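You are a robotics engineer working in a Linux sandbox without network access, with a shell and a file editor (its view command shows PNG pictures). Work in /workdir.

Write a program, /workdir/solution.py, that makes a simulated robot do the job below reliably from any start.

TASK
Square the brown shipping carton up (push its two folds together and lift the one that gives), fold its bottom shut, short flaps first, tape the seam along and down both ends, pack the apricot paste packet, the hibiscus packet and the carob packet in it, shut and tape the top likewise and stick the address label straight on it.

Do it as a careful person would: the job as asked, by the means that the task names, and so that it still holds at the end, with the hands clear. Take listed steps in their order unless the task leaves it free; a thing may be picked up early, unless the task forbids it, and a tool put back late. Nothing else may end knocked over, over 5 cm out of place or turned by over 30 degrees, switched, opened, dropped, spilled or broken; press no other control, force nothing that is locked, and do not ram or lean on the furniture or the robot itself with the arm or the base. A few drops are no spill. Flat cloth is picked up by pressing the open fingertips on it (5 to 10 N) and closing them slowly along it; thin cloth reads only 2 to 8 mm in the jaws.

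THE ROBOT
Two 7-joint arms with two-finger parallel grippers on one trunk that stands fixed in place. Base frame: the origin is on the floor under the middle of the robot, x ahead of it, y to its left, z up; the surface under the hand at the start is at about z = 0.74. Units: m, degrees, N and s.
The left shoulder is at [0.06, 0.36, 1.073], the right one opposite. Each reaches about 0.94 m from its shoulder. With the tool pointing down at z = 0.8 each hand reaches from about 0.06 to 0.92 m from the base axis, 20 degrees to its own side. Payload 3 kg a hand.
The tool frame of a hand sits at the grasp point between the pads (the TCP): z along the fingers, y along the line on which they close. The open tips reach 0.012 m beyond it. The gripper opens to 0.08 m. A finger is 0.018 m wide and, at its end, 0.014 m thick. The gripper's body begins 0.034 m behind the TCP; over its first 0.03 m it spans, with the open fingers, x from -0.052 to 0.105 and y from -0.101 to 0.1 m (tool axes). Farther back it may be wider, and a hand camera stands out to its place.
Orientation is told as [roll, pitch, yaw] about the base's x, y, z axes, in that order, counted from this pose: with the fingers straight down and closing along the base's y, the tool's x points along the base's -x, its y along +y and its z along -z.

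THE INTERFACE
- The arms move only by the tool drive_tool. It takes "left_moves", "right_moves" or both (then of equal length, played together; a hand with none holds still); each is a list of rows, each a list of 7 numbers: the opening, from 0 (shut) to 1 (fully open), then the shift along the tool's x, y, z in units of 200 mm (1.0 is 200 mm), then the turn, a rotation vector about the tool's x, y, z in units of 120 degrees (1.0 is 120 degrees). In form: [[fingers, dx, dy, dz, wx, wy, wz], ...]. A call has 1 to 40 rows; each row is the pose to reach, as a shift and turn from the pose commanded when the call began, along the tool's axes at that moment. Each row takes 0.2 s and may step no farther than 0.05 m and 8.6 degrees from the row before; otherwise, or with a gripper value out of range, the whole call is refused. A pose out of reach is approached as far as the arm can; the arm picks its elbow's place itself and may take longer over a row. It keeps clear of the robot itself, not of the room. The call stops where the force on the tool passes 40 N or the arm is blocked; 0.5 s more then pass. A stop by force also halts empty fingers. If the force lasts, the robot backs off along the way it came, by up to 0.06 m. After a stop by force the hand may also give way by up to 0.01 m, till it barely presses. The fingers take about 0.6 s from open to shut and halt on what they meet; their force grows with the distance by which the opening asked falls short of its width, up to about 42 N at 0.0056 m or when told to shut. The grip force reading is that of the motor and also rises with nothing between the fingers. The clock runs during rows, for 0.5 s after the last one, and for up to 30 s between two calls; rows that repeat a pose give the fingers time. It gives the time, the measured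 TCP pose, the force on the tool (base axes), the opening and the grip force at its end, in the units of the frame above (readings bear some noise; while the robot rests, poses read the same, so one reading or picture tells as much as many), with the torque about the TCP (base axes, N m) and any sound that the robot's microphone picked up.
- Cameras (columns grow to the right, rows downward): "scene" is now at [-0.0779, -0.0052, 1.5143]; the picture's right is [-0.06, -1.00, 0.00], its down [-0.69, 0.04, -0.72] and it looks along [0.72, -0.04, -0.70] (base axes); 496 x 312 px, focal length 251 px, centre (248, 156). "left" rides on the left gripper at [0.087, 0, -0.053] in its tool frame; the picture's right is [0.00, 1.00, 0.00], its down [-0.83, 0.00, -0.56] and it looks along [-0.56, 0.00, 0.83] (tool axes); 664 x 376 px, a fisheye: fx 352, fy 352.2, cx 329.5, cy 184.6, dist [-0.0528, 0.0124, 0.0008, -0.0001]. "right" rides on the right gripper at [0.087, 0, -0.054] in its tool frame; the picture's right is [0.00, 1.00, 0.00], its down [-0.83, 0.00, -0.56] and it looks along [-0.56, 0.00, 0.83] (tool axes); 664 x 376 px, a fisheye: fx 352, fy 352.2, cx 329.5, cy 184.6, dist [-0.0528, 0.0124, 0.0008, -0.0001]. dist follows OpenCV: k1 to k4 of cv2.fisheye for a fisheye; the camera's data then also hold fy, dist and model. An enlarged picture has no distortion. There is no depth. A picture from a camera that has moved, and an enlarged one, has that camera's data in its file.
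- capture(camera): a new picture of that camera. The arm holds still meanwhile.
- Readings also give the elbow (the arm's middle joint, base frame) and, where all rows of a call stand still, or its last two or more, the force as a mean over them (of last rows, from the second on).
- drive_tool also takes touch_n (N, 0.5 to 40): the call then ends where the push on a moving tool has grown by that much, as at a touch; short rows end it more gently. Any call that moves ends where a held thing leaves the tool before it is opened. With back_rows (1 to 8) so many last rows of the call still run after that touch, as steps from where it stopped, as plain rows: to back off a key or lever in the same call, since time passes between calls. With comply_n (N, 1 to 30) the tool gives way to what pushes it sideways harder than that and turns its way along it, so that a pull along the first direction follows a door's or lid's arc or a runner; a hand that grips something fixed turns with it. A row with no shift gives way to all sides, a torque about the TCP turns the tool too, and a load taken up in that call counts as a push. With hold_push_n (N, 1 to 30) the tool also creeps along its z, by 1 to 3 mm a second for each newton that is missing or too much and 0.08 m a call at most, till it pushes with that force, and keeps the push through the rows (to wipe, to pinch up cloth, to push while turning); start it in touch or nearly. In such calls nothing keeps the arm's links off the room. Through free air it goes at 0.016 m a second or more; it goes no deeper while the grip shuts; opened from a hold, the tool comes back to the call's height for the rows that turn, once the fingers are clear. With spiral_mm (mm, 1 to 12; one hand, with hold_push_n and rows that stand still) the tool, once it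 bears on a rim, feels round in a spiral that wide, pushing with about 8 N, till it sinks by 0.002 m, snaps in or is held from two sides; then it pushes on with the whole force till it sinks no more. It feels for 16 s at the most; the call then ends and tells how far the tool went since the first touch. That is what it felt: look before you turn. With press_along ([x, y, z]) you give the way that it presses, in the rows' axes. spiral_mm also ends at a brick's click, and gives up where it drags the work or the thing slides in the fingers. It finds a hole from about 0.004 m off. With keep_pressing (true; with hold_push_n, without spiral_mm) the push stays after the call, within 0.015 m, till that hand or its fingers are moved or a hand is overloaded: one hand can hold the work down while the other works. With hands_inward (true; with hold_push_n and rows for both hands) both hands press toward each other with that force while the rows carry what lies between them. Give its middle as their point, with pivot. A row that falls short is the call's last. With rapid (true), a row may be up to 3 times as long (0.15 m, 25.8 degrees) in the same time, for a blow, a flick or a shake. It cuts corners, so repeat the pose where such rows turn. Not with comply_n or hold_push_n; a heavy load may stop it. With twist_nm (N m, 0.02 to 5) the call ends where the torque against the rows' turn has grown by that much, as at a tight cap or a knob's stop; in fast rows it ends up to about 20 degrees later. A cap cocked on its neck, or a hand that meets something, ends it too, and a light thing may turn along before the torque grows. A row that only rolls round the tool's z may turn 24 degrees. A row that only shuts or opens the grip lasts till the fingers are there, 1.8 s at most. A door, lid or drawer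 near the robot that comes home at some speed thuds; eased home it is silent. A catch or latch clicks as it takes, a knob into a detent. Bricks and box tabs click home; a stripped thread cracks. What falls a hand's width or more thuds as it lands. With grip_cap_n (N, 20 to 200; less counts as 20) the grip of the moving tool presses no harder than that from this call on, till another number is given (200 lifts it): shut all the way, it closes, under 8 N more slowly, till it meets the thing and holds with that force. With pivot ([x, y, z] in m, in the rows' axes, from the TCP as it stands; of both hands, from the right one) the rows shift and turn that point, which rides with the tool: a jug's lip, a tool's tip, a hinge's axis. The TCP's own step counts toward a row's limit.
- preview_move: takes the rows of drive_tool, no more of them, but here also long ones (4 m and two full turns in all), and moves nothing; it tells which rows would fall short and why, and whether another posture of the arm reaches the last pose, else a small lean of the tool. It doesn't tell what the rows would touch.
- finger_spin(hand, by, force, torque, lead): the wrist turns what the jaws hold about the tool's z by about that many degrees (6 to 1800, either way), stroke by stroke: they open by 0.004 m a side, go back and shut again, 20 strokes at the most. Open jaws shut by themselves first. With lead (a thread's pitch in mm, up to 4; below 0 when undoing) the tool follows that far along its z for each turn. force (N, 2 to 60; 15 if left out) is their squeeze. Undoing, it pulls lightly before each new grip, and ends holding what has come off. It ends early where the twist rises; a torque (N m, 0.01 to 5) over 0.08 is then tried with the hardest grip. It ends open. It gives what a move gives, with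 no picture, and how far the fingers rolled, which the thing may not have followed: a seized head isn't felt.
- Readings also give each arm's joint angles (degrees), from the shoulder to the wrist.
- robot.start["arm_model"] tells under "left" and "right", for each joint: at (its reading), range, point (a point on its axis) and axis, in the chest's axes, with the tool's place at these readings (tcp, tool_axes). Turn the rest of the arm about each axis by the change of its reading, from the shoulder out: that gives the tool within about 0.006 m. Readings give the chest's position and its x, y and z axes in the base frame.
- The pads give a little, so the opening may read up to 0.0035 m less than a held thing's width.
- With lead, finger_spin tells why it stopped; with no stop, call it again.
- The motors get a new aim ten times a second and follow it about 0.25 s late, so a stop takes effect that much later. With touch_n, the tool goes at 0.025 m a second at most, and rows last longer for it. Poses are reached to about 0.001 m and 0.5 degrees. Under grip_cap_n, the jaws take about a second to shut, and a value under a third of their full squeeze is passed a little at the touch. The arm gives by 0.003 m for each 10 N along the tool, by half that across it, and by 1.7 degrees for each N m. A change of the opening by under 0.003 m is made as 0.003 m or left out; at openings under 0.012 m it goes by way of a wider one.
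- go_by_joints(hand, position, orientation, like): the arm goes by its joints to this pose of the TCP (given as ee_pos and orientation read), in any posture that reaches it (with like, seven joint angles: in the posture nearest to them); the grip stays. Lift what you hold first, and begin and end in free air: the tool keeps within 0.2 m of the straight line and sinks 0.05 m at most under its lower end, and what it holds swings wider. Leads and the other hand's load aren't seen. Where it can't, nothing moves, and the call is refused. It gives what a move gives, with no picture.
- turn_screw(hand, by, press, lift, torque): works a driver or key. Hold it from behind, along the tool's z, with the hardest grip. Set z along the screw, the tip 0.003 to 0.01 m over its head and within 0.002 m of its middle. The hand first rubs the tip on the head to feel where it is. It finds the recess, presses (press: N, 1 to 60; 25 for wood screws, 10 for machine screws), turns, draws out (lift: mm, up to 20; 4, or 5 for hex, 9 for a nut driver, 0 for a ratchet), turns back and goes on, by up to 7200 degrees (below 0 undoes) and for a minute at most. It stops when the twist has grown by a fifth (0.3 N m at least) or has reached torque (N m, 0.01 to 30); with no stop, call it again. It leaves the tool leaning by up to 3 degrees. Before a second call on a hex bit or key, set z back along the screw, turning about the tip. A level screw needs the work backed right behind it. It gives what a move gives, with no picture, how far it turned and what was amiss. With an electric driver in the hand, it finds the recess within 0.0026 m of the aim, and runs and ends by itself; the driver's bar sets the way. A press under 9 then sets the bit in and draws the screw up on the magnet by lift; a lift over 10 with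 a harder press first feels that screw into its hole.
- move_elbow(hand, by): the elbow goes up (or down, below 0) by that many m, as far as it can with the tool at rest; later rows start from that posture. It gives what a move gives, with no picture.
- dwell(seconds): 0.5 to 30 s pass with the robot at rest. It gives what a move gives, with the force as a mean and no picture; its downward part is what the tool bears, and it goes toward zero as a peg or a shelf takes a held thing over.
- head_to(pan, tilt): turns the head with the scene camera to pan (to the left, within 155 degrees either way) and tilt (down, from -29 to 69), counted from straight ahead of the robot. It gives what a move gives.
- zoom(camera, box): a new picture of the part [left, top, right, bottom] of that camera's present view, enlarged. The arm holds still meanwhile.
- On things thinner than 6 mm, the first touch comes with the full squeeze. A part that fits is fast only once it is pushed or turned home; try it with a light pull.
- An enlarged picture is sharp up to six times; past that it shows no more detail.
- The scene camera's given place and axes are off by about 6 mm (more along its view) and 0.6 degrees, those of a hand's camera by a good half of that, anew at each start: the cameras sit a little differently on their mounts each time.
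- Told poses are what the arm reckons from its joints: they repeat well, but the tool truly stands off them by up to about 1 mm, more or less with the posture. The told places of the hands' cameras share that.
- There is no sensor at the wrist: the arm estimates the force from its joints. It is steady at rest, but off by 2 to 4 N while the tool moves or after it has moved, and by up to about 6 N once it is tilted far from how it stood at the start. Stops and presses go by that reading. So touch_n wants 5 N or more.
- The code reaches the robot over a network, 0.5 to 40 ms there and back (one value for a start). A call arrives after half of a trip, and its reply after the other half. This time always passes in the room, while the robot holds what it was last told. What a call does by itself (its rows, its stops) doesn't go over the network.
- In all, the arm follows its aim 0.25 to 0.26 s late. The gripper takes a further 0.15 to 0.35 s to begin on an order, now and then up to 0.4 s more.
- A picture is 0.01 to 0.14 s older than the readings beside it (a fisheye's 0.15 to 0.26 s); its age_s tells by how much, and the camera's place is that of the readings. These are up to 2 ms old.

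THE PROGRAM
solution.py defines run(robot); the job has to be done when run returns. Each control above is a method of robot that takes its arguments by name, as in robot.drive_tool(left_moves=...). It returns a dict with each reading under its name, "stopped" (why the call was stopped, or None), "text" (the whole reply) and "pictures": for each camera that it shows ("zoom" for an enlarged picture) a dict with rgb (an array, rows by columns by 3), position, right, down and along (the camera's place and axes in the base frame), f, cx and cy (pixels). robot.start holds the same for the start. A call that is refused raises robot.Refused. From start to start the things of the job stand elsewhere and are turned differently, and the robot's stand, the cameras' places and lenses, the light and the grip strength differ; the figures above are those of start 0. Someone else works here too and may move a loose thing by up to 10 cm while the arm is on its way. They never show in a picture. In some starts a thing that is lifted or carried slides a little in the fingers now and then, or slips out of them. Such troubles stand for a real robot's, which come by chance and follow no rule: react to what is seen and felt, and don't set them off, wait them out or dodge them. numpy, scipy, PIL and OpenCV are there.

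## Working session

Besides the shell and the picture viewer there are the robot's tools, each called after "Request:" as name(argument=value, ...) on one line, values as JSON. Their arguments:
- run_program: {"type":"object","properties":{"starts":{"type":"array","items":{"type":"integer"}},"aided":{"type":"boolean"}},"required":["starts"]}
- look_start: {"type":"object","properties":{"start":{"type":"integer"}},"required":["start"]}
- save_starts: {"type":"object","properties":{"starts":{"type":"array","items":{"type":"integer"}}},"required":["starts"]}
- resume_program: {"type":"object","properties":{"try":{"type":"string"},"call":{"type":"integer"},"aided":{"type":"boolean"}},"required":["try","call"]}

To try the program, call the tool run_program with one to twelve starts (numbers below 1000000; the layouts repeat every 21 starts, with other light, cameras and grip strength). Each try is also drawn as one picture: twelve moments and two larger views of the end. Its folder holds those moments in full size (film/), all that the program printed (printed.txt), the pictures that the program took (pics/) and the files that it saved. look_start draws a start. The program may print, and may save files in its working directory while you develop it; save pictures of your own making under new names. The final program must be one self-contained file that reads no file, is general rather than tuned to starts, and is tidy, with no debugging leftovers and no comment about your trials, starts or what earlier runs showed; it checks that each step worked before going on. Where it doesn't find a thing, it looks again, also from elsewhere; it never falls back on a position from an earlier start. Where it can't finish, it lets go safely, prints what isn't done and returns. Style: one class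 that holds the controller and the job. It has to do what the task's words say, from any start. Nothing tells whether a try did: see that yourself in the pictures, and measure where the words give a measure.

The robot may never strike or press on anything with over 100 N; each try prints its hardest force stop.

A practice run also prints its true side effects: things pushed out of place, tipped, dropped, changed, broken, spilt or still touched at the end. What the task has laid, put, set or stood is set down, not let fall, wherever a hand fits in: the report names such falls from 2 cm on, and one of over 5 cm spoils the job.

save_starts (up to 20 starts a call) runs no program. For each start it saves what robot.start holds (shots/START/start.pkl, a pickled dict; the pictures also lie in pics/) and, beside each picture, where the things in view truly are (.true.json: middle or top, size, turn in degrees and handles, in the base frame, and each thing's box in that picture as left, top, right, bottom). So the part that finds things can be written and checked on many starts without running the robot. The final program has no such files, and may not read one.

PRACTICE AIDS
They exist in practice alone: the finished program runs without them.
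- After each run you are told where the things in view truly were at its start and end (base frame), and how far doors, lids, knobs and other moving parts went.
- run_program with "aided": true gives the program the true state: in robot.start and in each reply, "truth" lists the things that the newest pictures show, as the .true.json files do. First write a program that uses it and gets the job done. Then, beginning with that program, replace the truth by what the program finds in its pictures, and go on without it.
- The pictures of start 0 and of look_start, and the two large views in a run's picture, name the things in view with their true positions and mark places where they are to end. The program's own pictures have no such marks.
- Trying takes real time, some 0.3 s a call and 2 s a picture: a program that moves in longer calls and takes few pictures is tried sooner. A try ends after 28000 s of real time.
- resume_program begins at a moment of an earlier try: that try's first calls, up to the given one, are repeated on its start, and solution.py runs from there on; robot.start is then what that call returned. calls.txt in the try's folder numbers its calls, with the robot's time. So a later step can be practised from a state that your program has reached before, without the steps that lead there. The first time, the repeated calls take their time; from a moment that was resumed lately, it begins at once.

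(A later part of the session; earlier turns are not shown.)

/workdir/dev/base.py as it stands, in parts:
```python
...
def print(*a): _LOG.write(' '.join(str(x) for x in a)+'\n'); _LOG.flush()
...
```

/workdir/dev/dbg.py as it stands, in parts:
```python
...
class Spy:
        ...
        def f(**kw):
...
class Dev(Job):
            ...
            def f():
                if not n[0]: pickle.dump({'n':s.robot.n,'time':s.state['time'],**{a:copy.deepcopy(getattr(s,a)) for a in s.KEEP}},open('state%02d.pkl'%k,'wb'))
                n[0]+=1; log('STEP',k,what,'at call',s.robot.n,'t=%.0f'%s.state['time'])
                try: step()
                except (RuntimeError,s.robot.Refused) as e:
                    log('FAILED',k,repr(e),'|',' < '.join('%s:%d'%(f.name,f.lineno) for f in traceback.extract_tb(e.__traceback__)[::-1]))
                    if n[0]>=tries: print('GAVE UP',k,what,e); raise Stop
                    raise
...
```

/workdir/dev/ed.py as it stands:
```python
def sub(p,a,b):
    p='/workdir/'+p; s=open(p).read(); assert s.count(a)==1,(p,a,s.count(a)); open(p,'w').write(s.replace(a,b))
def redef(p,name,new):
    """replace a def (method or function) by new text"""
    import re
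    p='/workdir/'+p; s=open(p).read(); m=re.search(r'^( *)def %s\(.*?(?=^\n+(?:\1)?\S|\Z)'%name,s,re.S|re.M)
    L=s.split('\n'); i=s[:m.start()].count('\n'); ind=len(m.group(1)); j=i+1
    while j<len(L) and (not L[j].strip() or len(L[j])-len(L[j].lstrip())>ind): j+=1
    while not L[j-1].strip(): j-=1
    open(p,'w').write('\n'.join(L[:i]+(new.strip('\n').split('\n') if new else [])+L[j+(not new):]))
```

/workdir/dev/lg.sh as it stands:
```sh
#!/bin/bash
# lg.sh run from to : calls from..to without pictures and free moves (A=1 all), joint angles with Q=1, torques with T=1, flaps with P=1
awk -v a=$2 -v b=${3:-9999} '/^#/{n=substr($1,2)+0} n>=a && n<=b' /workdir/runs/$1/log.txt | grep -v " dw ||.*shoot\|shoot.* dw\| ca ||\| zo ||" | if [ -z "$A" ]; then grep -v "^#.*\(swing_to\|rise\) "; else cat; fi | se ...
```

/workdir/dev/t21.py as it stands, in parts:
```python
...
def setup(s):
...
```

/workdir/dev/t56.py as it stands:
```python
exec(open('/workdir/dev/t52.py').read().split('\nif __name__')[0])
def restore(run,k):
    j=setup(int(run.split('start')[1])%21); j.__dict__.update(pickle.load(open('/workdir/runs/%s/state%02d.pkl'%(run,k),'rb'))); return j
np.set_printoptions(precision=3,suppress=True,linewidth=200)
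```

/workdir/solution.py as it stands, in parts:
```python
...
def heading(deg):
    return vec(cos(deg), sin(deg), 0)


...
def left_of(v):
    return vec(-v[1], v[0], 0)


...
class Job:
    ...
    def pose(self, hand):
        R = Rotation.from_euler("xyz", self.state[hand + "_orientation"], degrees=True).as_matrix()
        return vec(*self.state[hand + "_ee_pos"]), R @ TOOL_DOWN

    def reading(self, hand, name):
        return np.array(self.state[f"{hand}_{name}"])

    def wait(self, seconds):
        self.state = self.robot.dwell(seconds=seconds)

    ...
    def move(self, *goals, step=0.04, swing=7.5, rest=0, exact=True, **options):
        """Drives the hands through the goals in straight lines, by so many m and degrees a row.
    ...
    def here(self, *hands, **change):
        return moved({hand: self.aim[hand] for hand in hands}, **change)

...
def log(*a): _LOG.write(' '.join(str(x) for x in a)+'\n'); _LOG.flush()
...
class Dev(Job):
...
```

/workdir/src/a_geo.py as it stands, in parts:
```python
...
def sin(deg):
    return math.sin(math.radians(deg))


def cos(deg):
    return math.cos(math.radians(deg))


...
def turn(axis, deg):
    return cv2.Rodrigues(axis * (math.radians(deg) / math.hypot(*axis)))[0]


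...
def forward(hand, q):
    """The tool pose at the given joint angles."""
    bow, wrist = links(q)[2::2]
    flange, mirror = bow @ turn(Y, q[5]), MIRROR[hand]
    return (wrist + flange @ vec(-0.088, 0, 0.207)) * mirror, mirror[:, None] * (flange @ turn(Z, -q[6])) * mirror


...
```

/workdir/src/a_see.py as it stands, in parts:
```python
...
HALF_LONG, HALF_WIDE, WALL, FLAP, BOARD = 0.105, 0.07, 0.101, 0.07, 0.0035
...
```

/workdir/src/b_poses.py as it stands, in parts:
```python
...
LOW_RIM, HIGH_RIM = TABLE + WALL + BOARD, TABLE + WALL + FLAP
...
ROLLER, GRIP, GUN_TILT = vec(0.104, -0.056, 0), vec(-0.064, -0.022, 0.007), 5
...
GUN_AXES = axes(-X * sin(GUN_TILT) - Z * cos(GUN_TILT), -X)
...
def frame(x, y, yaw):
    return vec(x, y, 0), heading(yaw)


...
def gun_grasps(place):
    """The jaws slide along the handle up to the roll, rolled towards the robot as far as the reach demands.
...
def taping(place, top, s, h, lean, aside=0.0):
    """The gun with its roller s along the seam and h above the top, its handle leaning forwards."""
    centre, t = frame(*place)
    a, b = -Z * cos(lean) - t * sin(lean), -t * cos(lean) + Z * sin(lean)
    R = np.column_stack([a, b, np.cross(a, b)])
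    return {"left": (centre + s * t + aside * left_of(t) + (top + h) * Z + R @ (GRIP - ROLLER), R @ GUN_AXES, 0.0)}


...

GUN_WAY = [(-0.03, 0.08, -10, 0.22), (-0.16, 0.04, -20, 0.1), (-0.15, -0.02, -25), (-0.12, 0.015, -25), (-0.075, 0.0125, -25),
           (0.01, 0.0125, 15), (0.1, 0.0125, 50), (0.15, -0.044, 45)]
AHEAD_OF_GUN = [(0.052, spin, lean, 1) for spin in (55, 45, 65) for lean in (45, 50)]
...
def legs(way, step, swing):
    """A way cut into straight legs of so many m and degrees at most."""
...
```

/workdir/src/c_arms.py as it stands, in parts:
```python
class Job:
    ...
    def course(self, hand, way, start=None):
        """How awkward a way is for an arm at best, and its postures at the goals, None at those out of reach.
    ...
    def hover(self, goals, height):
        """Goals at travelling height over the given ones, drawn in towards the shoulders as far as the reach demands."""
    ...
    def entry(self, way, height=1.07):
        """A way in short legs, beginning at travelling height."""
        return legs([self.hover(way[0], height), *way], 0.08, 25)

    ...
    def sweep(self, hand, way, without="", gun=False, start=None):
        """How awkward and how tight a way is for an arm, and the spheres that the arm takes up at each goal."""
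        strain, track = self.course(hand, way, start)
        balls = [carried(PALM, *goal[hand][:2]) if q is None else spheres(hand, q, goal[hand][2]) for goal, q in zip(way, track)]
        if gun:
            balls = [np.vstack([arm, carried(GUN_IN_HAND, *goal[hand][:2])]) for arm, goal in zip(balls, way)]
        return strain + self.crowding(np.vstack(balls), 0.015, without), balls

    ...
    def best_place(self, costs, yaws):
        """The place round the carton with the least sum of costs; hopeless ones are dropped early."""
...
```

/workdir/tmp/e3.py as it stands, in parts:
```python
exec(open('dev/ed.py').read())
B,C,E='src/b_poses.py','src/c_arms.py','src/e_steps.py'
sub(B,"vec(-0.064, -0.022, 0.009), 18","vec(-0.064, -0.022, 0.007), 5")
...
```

```bash
cd /workdir; T=1 W=250 dev/lg.sh 082_start14 168 192 | grep "run_tape\|FAILED\|NOTE" | grep -v steady | sed 's/C\[.*y-[0-9]* //; s/tape.run_tape//'; echo;  T=1 W=250 dev/lg.sh 082_start5 174 190 | grep "run_tape\|FAILED\|NOTE" | grep -v steady | sed 's/C\[.*y-[0-9]* //; s/tape.run_tape//'; grep "SEE" runs/082_start14/log.txt | sed -n 12,16p
```

```text
#168 .press_top.roll L[860 63 1057] F[-1 1 3] T[-0.29 0.30 0.20] o22.2 || HELD red t[-31 17 4]g22 tilt90/90
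#169 .press_top.roll L[860 63 1056] F[-1 1 4] T[-0.36 0.37 0.21] o22.2 || HELD red t[-31 18 4]g22 tilt90/91
#170 .press_top.roll L[880 71 1054] F[-1 0 2] T[-0.33 0.31 0.07] o22.4 || HELD red t[-31 19 4]g23 tilt90/91
   NOTE 170 ['heard: rip']
#180 .roll L[910 83 1032] F[-0 0 -4] T[0.18 -0.54 0.27] o22.0 || HELD red t[-33 17 3]g22 tilt90/90
   NOTE 180 ['heard: rip']
#181 .press_wall.roll L[910 83 1032] F[-0 0 -4] T[0.17 -0.55 0.26] o22.0 || HELD red t[-33 17 3]g22 tilt90/90
#182 .press_wall.roll L[908 82 1031] F[-1 0 -4] T[0.27 -0.42 0.11] o22.0 || HELD red t[-32 17 4]g22 tilt90/90
#183 .press_wall.roll L[905 81 1031] F[-1 1 -5] T[0.13 -0.60 0.14] o22.0 || HELD red t[-33 18 3]g22 tilt90/90
#184 .press_wall.roll L[903 81 1031] F[1 1 -5] T[0.30 -0.94 0.17] o22.0 || HELD red t[-32 17 3]g22 tilt90/90
#185 .press_wall.roll L[900 80 1031] F[1 1 -6] T[0.28 -0.97 0.34] o22.4 || HELD red t[-33 16 3]g22 tilt90/90
#186 .roll L[900 79 1000] F[2 1 -5] T[0.21 -0.88 0.33] o22.4 || HELD red t[-33 16 3]g22 tilt90/90
#187 .roll L[902 80 999] F[-1 0 -5] T[-0.03 -0.55 0.21] o22.4 || HELD red t[-33 16 4]g22 tilt90/90
#188  L[870 67 1021] F[0 1 -5] T[0.19 -0.58 0.03] o22.4 || HELD red t[-33 16 3]g22 tilt89/90
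   NOTE 188 ['heard: snap']
#189  L[902 81 1026] F[-1 0 -5] T[0.00 -0.49 0.09] o22.4 || HELD red t[-34 16 3]g21 tilt89/90
#190  L[902 81 1115] F[-1 -1 -6] T[0.11 -0.51 0.07] o22.4 || HELD red t[-33 16 3]g22 tilt89/90
#191 .let_go.withdraw R[645 -31 949] F[1 1 -2] T[-0.16 0.06 -0.01] o80.0 || HELD red t[-33 16 4]g22 tilt89/90
#192 .let_go.withdraw R[704 -179 999] F[-0 1 -1] T[-0.21 -0.05 0.19] o80.0 || HELD red t[-33 16 4]g22 tilt89/90

#176 .roll L[926 99 1034] F[-4 3 -1] T[1.31 -0.24 0.52] o21.9 || HELD red t[-31 18 7]g37 tilt89/90
#177 .press_wall.roll L[926 99 1034] F[-4 3 -1] T[1.32 -0.33 0.47] o21.9 || HELD red t[-30 18 7]g36 tilt89/90
#178 .press_wall.roll L[924 98 1034] F[-4 2 -1] T[1.22 -0.29 0.30] o21.9 || HELD red t[-30 17 7]g37 tilt89/90
#179 .press_wall.roll L[920 96 1034] F[-5 3 -2] T[1.16 -0.27 0.29] o21.9 || HELD red t[-31 17 7]g37 tilt89/90
#180 .press_wall.roll L[919 96 1034] F[-2 3 -2] T[1.32 -0.69 0.47] o21.9 || HELD red t[-30 17 7]g37 tilt89/90
#181 .press_wall.roll L[916 96 1035] F[0 4 -2] T[1.46 -0.91 0.50] o21.9 || HELD red t[-31 17 7]g37 tilt89/90
   NOTE 181 ['heard: rip']
#182 .press_wall.roll L[915 96 1034] F[2 4 -3] T[1.55 -1.16 0.53] o21.9 || HELD red t[-31 17 7]g37 tilt89/90
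#183 .roll L[915 96 1002] F[1 6 -1] T[1.69 -0.94 0.39] o21.9 || HELD red t[-31 17 7]g37 tilt89/90
   NOTE 183 ['heard: rip, rip']
#184 .roll L[918 95 1002] F[-2 6 -2] T[1.35 -0.68 0.32] o21.9 || HELD red t[-30 17 8]g37 tilt89/90
#185  L[886 82 1024] F[2 6 -2] T[1.41 -0.90 0.07] o22.1 || HELD red t[-31 17 7]g37 tilt89/90
   NOTE 185 ['heard: snap']
#186  L[916 94 1029] F[-4 4 -2] T[1.07 -0.29 0.39] o22.1 || HELD red t[-31 17 8]g37 tilt89/90
#187  L[917 95 1118] F[-4 2 -2] T[1.11 -0.39 0.32] o22.1 || HELD red t[-31 17 8]g37 tilt89/90
#188 .let_go.withdraw R[661 -28 946] F[1 2 -1] T[-0.08 0.01 -0.07] o80.1 || HELD red t[-31 17 8]g37 tilt89/90
#189 .let_go.withdraw R[726 -174 996] F[1 2 -1] T[-0.17 0.06 -0.07] o80.1 || HELD red t[-31 17 7]g37 tilt89/90
#190  L[844 62 1211] F[-3 4 -0] T[1.36 -0.11 0.14] o21.9 || HELD red t[-31 17 7]g37 tilt89/90
   SEE model 0.52 [694 -11] [22 95 52] err [1.0 -2.5 -1.0]
   SEE model 0.52 [695 -10] [22 91 53] err [2.2 -2.0 -0.7]
   SEE <lambda> 0.75 [690 -14] [24] err [-3.9 -4.2 -0.8]
   SEE model 0.64 [693 -11] [24 96 95] err [-2.1 -3.0 -1.4]
   SEE model 0.67 [683 51] [179 7 3] err [5.8 0.1 0.0]
```

```bash
cd /workdir; cat > tmp/x1.py <<'E'

def trial(s,*a):
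    s.robot.n=180; s.aim={'left':(*s.pose('left'),0.0),'right':(*s.pose('right'),1.0)}; s.load='tape gun'
    t=heading(22); n=left_of(t); s.wait(1); free=s.reading('left','torque')@n; f0=s.reading('left','wrist_force')@t
    s.move(s.here('left',by=0.006*Z),step=0.003)
    for k in range(16):
        s.sounds=''
        s.move(s.here('left',by=-0.003*t),step=0.003); log('   EXP',3*k+3,'torque %.2f force %.1f opening %.1f'%(free-s.reading('left','torque')@n,s.reading('left','wrist_force')@t-f0,1000*s.reading('left','opening')),s.sounds)
        if 'snap' in s.sounds: break
Dev.drive=trial
E
dev/mk.sh 7 8 1 082_start14; cat tmp/x1.py >> solution.py
```

```text
082_start14 resume at call 119
```

Request:
resume_program(try="082_start14", call=180, aided=true)

```text
start 14: the program ran to its end; ended at 407 s after 13 calls; force stops 0; side effects: parcel back bottom is still touched; parcel front bottom is still touched; parcel gun is still touched; picture: runs/084_start14/film.png
truly, at the start (base frame, m): brown shipping carton middle [0.697, 0.092, 0.742], turned -78.0 degrees; apricot paste packet middle [0.686, 0.349, 0.759], turned 171.0 degrees; brown shipping carton inside top [0.653, 0.083, 0.813], turned -78.0 degrees; hibiscus packet middle [0.699, 0.433, 0.764], turned 171.0 degrees; carob packet middle [0.712, 0.517, 0.762], turned 171.0 degrees; address label middle [0.66, -0.321, 0.815], turned -56.0 degrees; brown shipping carton back bottom flap middle [0.641, -0.062, 0.751], turned to 0.0 degrees (shut 90.0, open 0.0); brown shipping carton back wall middle [0.725, -0.045, 0.751], turned to 178.0 degrees (shut 90.0, open 0.0); label feeder middle [0.681, -0.306, 0.777], turned -56.0 degrees; brown shipping carton front bottom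 flap middle [0.612, 0.075, 0.742], turned to 0.0 degrees (shut 90.0, open 0.0); brown shipping carton left bottom flap middle [0.609, 0.11, 0.748], turned to 0.0 degrees (shut 90.0, open 0.0); packet tray middle [0.699, 0.433, 0.746], turned 81.0 degrees; brown shipping carton back top flap middle [0.81, -0.027, 0.751], turned to 0.0 degrees (shut 90.0, open 0.0); brown shipping carton left wall middle [0.69, 0.127, 0.748], turned to 2.0 degrees (shut 90.0, open 0.0); brown shipping carton front top flap middle [0.781, 0.11, 0.742], turned to 0.0 degrees (shut 90.0, open 0.0); brown shipping carton left top flap middle [0.77, 0.144, 0.748], turned to 0.0 degrees (shut 90.0, open 0.0)
truly, at the end (base frame, m): brown shipping carton middle [0.664, 0.057, 0.861], turned -155.0 degrees; apricot paste packet middle [0.686, 0.349, 0.759], turned 171.0 degrees; brown shipping carton inside top [0.694, -0.008, 0.906], turned -155.0 degrees; hibiscus packet middle [0.699, 0.433, 0.764], turned 171.0 degrees; carob packet middle [0.712, 0.517, 0.762], turned 171.0 degrees; address label middle [0.66, -0.321, 0.815], turned -56.0 degrees; brown shipping carton right bottom flap middle [0.627, -0.04, 0.908], turned to 90.0 degrees (shut 90.0, open 0.0); brown shipping carton back bottom flap middle [0.703, -0.043, 0.912], turned to 90.3 degrees (shut 90.0, open 0.0); red tape gun middle [0.852, 0.053, 1.024], turned -159.0 degrees; brown shipping carton front bottom flap middle [0.679, 0.025, 0.912], turned to 90.3 degrees (shut 90.0, open 0.0); brown shipping carton right wall middle [0.594, -0.054, 0.861], turned to 87.3 degrees (shut 90.0, open 0.0); brown shipping carton back wall middle [0.718, -0.076, 0.861], turned to 92.7 degrees (shut 90.0, open 0.0); brown shipping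 carton left bottom flap middle [0.755, 0.022, 0.908], turned to 90.0 degrees (shut 90.0, open 0.0); brown shipping carton right top flap middle [0.594, -0.054, 0.779], turned to -0.0 degrees (shut 90.0, open 0.0); brown shipping carton left wall middle [0.788, 0.035, 0.861], turned to 87.3 degrees (shut 90.0, open 0.0); brown shipping carton back top flap middle [0.718, -0.076, 0.775], turned to 0.7 degrees (shut 90.0, open 0.0)
truly, parts that move: brown shipping carton back bottom flap turns from 90 (shut) to 0 (open) degrees: 0 at the start, 0 to 90.3 on the way, 90.3 at the end; brown shipping carton back wall turns from 90 (shut) to 0 (open) degrees: 178 at the start, 45 to 178 on the way, 92.7 at the end; brown shipping carton front bottom flap turns from 90 (shut) to 0 (open) degrees: 0 at the start, -0.9 to 90.4 on the way, 90.3 at the end; brown shipping carton left bottom flap turns from 90 (shut) to 0 (open) degrees: 0 at the start, 0 to 146.6 on the way, 90 at the end; brown shipping carton back top flap turns from 90 (shut) to 0 (open) degrees: 0 at the start, -0.2 to 2.5 on the way, 0.7 at the end; brown shipping carton left wall turns from 90 (shut) to 0 (open) degrees: 2 at the start, 2 to 135 on the way, 87.3 at the end; brown shipping carton front top flap turns from 90 (shut) to 0 (open) degrees: 0 at the start, -0.5 to 2.1 on the way, 1.1 at the end; brown shipping carton left top flap turns from 90 (shut) to 0 (open) degrees: 0 at the start, 0 to 0 on the way, -0 at the end
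```

```bash
cd /workdir; grep "EXP" runs/084_start14/log.txt; grep "^#" runs/084_start14/log.txt | sed 's/.*|| //; s/.*C\[/C[/' | awk 'NR%3==0'
```

```text
   EXP 3 torque 0.02 force -0.5 opening 22.0 
   EXP 6 torque 0.15 force 0.9 opening 22.0 
   EXP 9 torque 0.40 force 3.3 opening 22.0 
   EXP 12 torque 0.45 force 3.6 opening 22.4 
   EXP 15 torque 0.40 force 4.0 opening 22.8 
   EXP 18 torque 0.39 force 3.9 opening 23.2 
   EXP 21 torque 0.37 force 4.2 opening 23.8 
   EXP 24 torque 0.40 force 4.2 opening 24.1 heard: rip
   EXP 27 torque 0.38 force 5.0 opening 24.5 
   EXP 30 torque 0.51 force 6.4 opening 24.9 
   EXP 33 torque 0.57 force 7.2 opening 25.1 heard: snap
C[664 57 861] y-155 t90 HELD red t[-32 17 4]g22 tilt90/90
C[664 57 861] y-155 t90 HELD red t[-33 16 3]g23 tilt90/90
C[664 57 861] y-155 t90 HELD red t[-35 13 4]g22 tilt89/90
C[664 57 861] y-155 t90 HELD red t[-37 12 4]g22 tilt89/90
```

```bash
cd /workdir; grep -n "^JOINT" src/a_geo.py; python3 - <<'E'
exec(open('dev/ed.py').read())
redef('src/b_poses.py','taping','''def taping(place, top, s, h, lean, aside=0.0, twist=0.0):
    """The gun with its roller s along the seam and h above the top, its handle leaning forwards; the hand leans more by twist."""
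    centre, t = frame(*place)
    a, b = -Z * cos(lean) - t * sin(lean), -t * cos(lean) + Z * sin(lean)
    R = np.column_stack([a, b, np.cross(a, b)])
    return {"left": (centre + s * t + aside * left_of(t) + (top + h) * Z + R @ (GRIP - ROLLER), R @ turn(Z, twist) @ GUN_AXES, 0.0)}
''')
sub('src/b_poses.py','''GUN_WAY = [(-0.03, 0.08, -10, 0.22), (-0.16, 0.04, -20, 0.1), (-0.15, -0.02, -25), (-0.12, 0.015, -25), (-0.075, 0.0125, -25),
           (0.01, 0.0125, 15), (0.1, 0.0125, 50), (0.15, -0.044, 45)]''','''GUN_WAY = [(-0.03, 0.08, -10, 0.22), (-0.16, 0.04, -25, 0.1), (-0.145, -0.03, -45), (-0.12, 0.015, -25), (-0.075, 0.0125, -25),
           (0.01, 0.0125, 15), (0.1, 0.0125, 50), (0.125, -0.01, 50, 0, 13), (0.15, -0.044, 45)]''')
E
cat > dev/t74.py <<'E'
exec(open('/workdir/dev/t56.py').read())
print(np.round(taping((0,0,0),0,0,0,50,0,12)['left'][1]-taping((0,0,0),0,0,0,62)['left'][1],3).max())
for s in map(int,sys.argv[2:]):
    j=setup(s); j.bench=j.best_place(j.bench_cost,(90,105,75,120)); j.dock=j.best_place(j.dock_cost,(25,10,40)); f=lambda p,c:'(%.3f %.3f %.0f)'%tuple(p)+'+'.join('%.1f'%x for x in c(p))
    tr=j.course('left',[taping(j.dock,HIGH_RIM+BOARD,*p) for p in GUN_WAY])[1]
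    print(s,'D',f(j.dock,j.dock_cost),*[None if tr[k] is None else np.round(tr[k]).astype(int) for k in (2,7)],flush=True)
E
python3 dev/t74.py x 0 2 4 5 9 12 14 > tmp/o1.txt & python3 dev/t74.py x 1 8 10 16 17 18 20 > tmp/o2.txt; wait; cat tmp/o1.txt tmp/o2.txt; grep -h "PLAN dock" runs/082*/log.txt runs/067*/log.txt
```

```text
16:JOINT_LOW = np.array([-164.0, -99, -164, 30, -164, -33, -209])
17:JOINT_HIGH = np.array([164.0, 99, 164, 174, 164, 179, 119])
0.0
0 D (0.689 -0.006 26)0.0+1.0+0.1+1.4+0.1+0.4+0.4 [ 17  16  30 139 156  66 -42] [  2  53  13  66 107  52 114]
2 D (0.683 -0.020 25)0.2+1.0+0.1+1.4+0.1+0.4+1.3 [ 18  17  30 138 156  65 -42] [  2  54  15  65 105  51 114]
4 D (0.489 0.413 12)7.8+3.6+3.5+5.8+0.8+0.6+1.1 [-71  -8   7 171  36 108 -36] [-61  46  42  94  62  82 117]
5 D (0.712 0.012 27)2.4+1.4+0.1+1.9+0.1+0.7+0.7 [ 52  15  -7 138 157  69 -33] [ -4  59  24  59  96  48 117]
9 D (0.687 -0.009 26)0.1+1.0+0.1+1.4+0.1+0.4+0.4 [ 17  16  30 139 156  66 -42] [  2  53  13  66 107  52 114]
12 D (0.688 -0.010 26)0.0+1.0+0.1+1.4+0.1+0.4+0.4 [ 17  17  30 138 156  65 -42] [  2  54  14  66 106  52 114]
14 D (0.689 -0.001 26)0.1+1.1+0.1+1.4+0.1+0.4+0.4 [ 16  16  30 139 156  66 -42] [  3  53  10  67 108  53 114]
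0.0
1 D (0.557 0.355 11)3.0+4.7+1.1+6.1+0.8+0.2+0.5 [-94 -12  54 171  60 111 -36] [ 111  -98  -88   86   -6   57 -207]
8 D (0.678 -0.024 25)0.0+1.0+0.1+1.4+0.1+0.4+0.4 [ 18  16  30 139 156  66 -42] [  4  54  13  66 106  52 114]
10 D (0.683 -0.041 25)0.3+1.0+0.1+1.5+0.1+0.4+1.0 [ 36  17  14 136 159  66 -39] [  2  56  19  63 102  48 114]
16 D (0.529 0.388 11)5.3+3.3+2.8+5.6+0.9+0.3+0.5 [-52  -7  -1 171  47 105 -33] [-43  45  25  86  73  88 117]
17 D (0.692 -0.008 27)0.1+1.0+0.1+1.4+0.1+0.4+0.3 [ 19  17  28 137 157  65 -42] [  3  53  11  66 108  52 114]
18 D (0.694 0.005 27)0.0+1.0+0.1+1.4+0.1+0.4+0.3 [ 15  16  30 139 156  66 -42] [  1  53  12  66 107  53 114]
20 D (0.683 -0.016 25)0.0+1.0+0.1+1.4+0.1+0.4+0.5 [ 18  17  30 139 156  66 -42] [  3  54  13  66 106  52 114]
   PLAN dock_cost [685 -28 23] [0.2 0.7 0.1 0.5 0.1 0.4 0.8]
   PLAN dock_cost [693 -7 24] [0.0 0.6 0.1 0.4 0.0 0.3 0.2]
   PLAN dock_cost [692 -8 24] [0.0 0.6 0.1 0.4 0.0 0.3 0.3]
   PLAN dock_cost [710 1 27] [2.6 0.9 0.1 0.6 0.2 0.6 0.3]
   PLAN dock_cost [696 -6 25] [0.0 0.7 0.1 0.4 0.0 0.4 0.8]
   PLAN dock_cost [596 312 7] [4.2 3.8 0.9 4.2 0.5 0.2 0.4]
   PLAN dock_cost [692 -3 25] [0.1 0.7 0.1 0.5 0.0 0.4 0.9]
   PLAN dock_cost [690 -1 25] [0.0 0.8 0.1 0.6 0.0 0.3 0.4]
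   PLAN dock_cost [561 355 10] [3.5 4.2 1.2 5.2 0.8 0.2 1.0]
   PLAN dock_cost [672 -37 22] [0.1 0.7 0.1 0.5 0.1 0.3 1.5]
   PLAN dock_cost [690 -8 25] [0.0 0.7 0.1 0.5 0.1 0.4 0.3]
```

```bash
cd /workdir; python3 - <<'E'
exec(open('dev/ed.py').read())
sub('src/b_poses.py','(-0.145, -0.03, -45)','(-0.145, -0.03, -37)')
E
cat > dev/t75.py <<'E'
exec(open('/workdir/dev/t56.py').read())
tilt=lambda R:math.degrees(math.acos((R@GUN_AXES.T)[2,2]))
for s in map(int,sys.argv[2:]):
    j=setup(s); j.bench=j.best_place(j.bench_cost,(90,105,75,120)); j.dock=j.best_place(j.dock_cost,(25,10,40)); f=lambda p,c:'(%.3f %.3f %.0f)'%tuple(p)+'+'.join('%.1f'%x for x in c(p))
    ways=gun_grasps(j.places['tape gun']); cs=[j.sweep('left',j.entry(w),'tape gun')[0]+0.5*k for k,w in enumerate(ways)]; w=ways[np.argmin(cs)]
    up=j.hover(w[-1],1.2); q0=j.course('left',j.entry(w)+[up])[1][-1]
    way=[taping(j.dock,HIGH_RIM+BOARD,*p) for p in GUN_WAY]; tr=j.course('left',way)[1]
    print(s,'D',f(j.dock,j.dock_cost),'from',np.round(q0).astype(int),'to',np.round(tr[0]).astype(int),'near',np.round(tr[2]).astype(int))
    print('   joints: tilt',[round(tilt(forward('left',q0+(tr[0]-q0)*f)[1])) for f in np.linspace(0,1,9)])
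    L=legs([up,way[0]],0.05,12); c,t2=j.course('left',L,q0); print('   straight: cost %.1f tilt'%c,[round(tilt(g['left'][1])) for g in L[::2]],'end',t2[-1] is not None and np.round(t2[-1]).astype(int),'min q6',min(round(q[5]) for q in t2 if q is not None),flush=True)
E
python3 dev/t75.py x 0 4 5 12 > tmp/o1.txt & python3 dev/t75.py x 1 10 16 18 > tmp/o2.txt; wait; cat tmp/o1.txt tmp/o2.txt
```

```text
0 D (0.688 -0.004 26)0.0+1.0+0.1+1.4+0.1+0.4+0.3 from [ 30  30 -32  84  11  19 -87] to [ -1 -21   7 153 117  73  33] near [ 21  13  24 139 155  65 -30]
   joints: tilt [52, 45, 42, 44, 51, 59, 69, 80, 90]
   straight: cost 34.3 tilt [52, 65, 77, 86, 91, 93, 90] end [ 103  -88  -84  132 -163  -10 -111] min q6 -24
4 D (0.529 0.379 10)5.6+3.3+1.3+5.1+0.7+0.2+1.1 from [ -30  -11  -19  130   38   11 -141] to [-71  10  11 118  57 130  33] near [-46 -10  -6 170  49 107 -21]
   joints: tilt [52, 45, 42, 42, 47, 54, 65, 77, 90]
   straight: cost 35.1 tilt [52, 68, 83, 94, 102, 103, 99, 90] end [ 48 -96 -82 126   4  86  90] min q6 -32
5 D (0.711 0.015 27)2.6+1.4+0.1+2.0+0.1+0.6+0.7 from [  4  38  -4  66 -10  25 -78] to [ -2 -18   6 151 115  74  33] near [ 29  13  14 138 153  66 -27]
   joints: tilt [52, 45, 40, 41, 46, 55, 66, 78, 90]
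   straight: cost 33.9 tilt [52, 65, 77, 86, 91, 93, 90] end [ 103  -87  -85  128 -163  -12 -111] min q6 -33
12 D (0.687 -0.015 26)0.0+1.0+0.1+1.4+0.1+0.4+0.3 from [  6  22 -10  92  -2  14 -87] to [ 19 -21 -10 153 116  66  30] near [ 43  12   3 138 158  66 -27]
   joints: tilt [52, 46, 43, 43, 48, 55, 66, 77, 90]
   straight: cost 34.3 tilt [52, 65, 77, 86, 91, 93, 90] end [ 104  -88  -84  132 -163   -8 -111] min q6 -26
1 D (0.546 0.370 13)2.3+4.9+2.5+6.2+0.8+0.2+0.5 from [ -68  -14   24  135   25    6 -114] to [-63   7   4 121  60 128  33] near [-54 -12   9 172  57 107 -21]
   joints: tilt [52, 41, 34, 34, 39, 50, 62, 76, 90]
   straight: cost 34.8 tilt [52, 69, 84, 96, 103, 105, 100, 90] end [ 47 -96 -82 129   4  81  90] min q6 -33
10 D (0.683 -0.040 25)0.3+1.0+0.1+1.5+0.1+0.4+1.0 from [ 37  37 -43  79  29  22 -99] to [ 16 -20  -4 152 119  67  30] near [ 46  14   3 136 158  65 -27]
   joints: tilt [52, 47, 46, 50, 56, 64, 72, 81, 90]
   straight: cost 34.3 tilt [52, 65, 77, 86, 91, 93, 90] end [ 95 -65 -67 145 109  13   3] min q6 -24
16 D (0.600 0.326 12)3.0+3.0+3.0+31.6+0.9+0.3+0.5 from [ -87  -20   42  137   34    7 -114] to [-59   8   9 122  66 122  36] near [-34  -9   4 169  71 102 -18]
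   joints: tilt [52, 43, 37, 37, 43, 52, 64, 77, 90]
   straight: cost 35.0 tilt [52, 68, 83, 96, 104, 107, 104, 96] end [ 55 -77 -85 129  19  76  75] min q6 -25
18 D (0.689 -0.004 26)0.0+1.0+0.1+1.4+0.1+0.4+0.3 from [-43  40  54  78 -63  31 -54] to [ -1 -21   7 153 117  73  33] near [ 22  13  24 139 155  65 -30]
   joints: tilt [52, 39, 28, 23, 28, 39, 55, 72, 90]
   straight: cost 33.9 tilt [52, 65, 77, 86, 92, 93, 90] end [ 103  -88  -84  132 -163  -10 -111] min q6 -10
```

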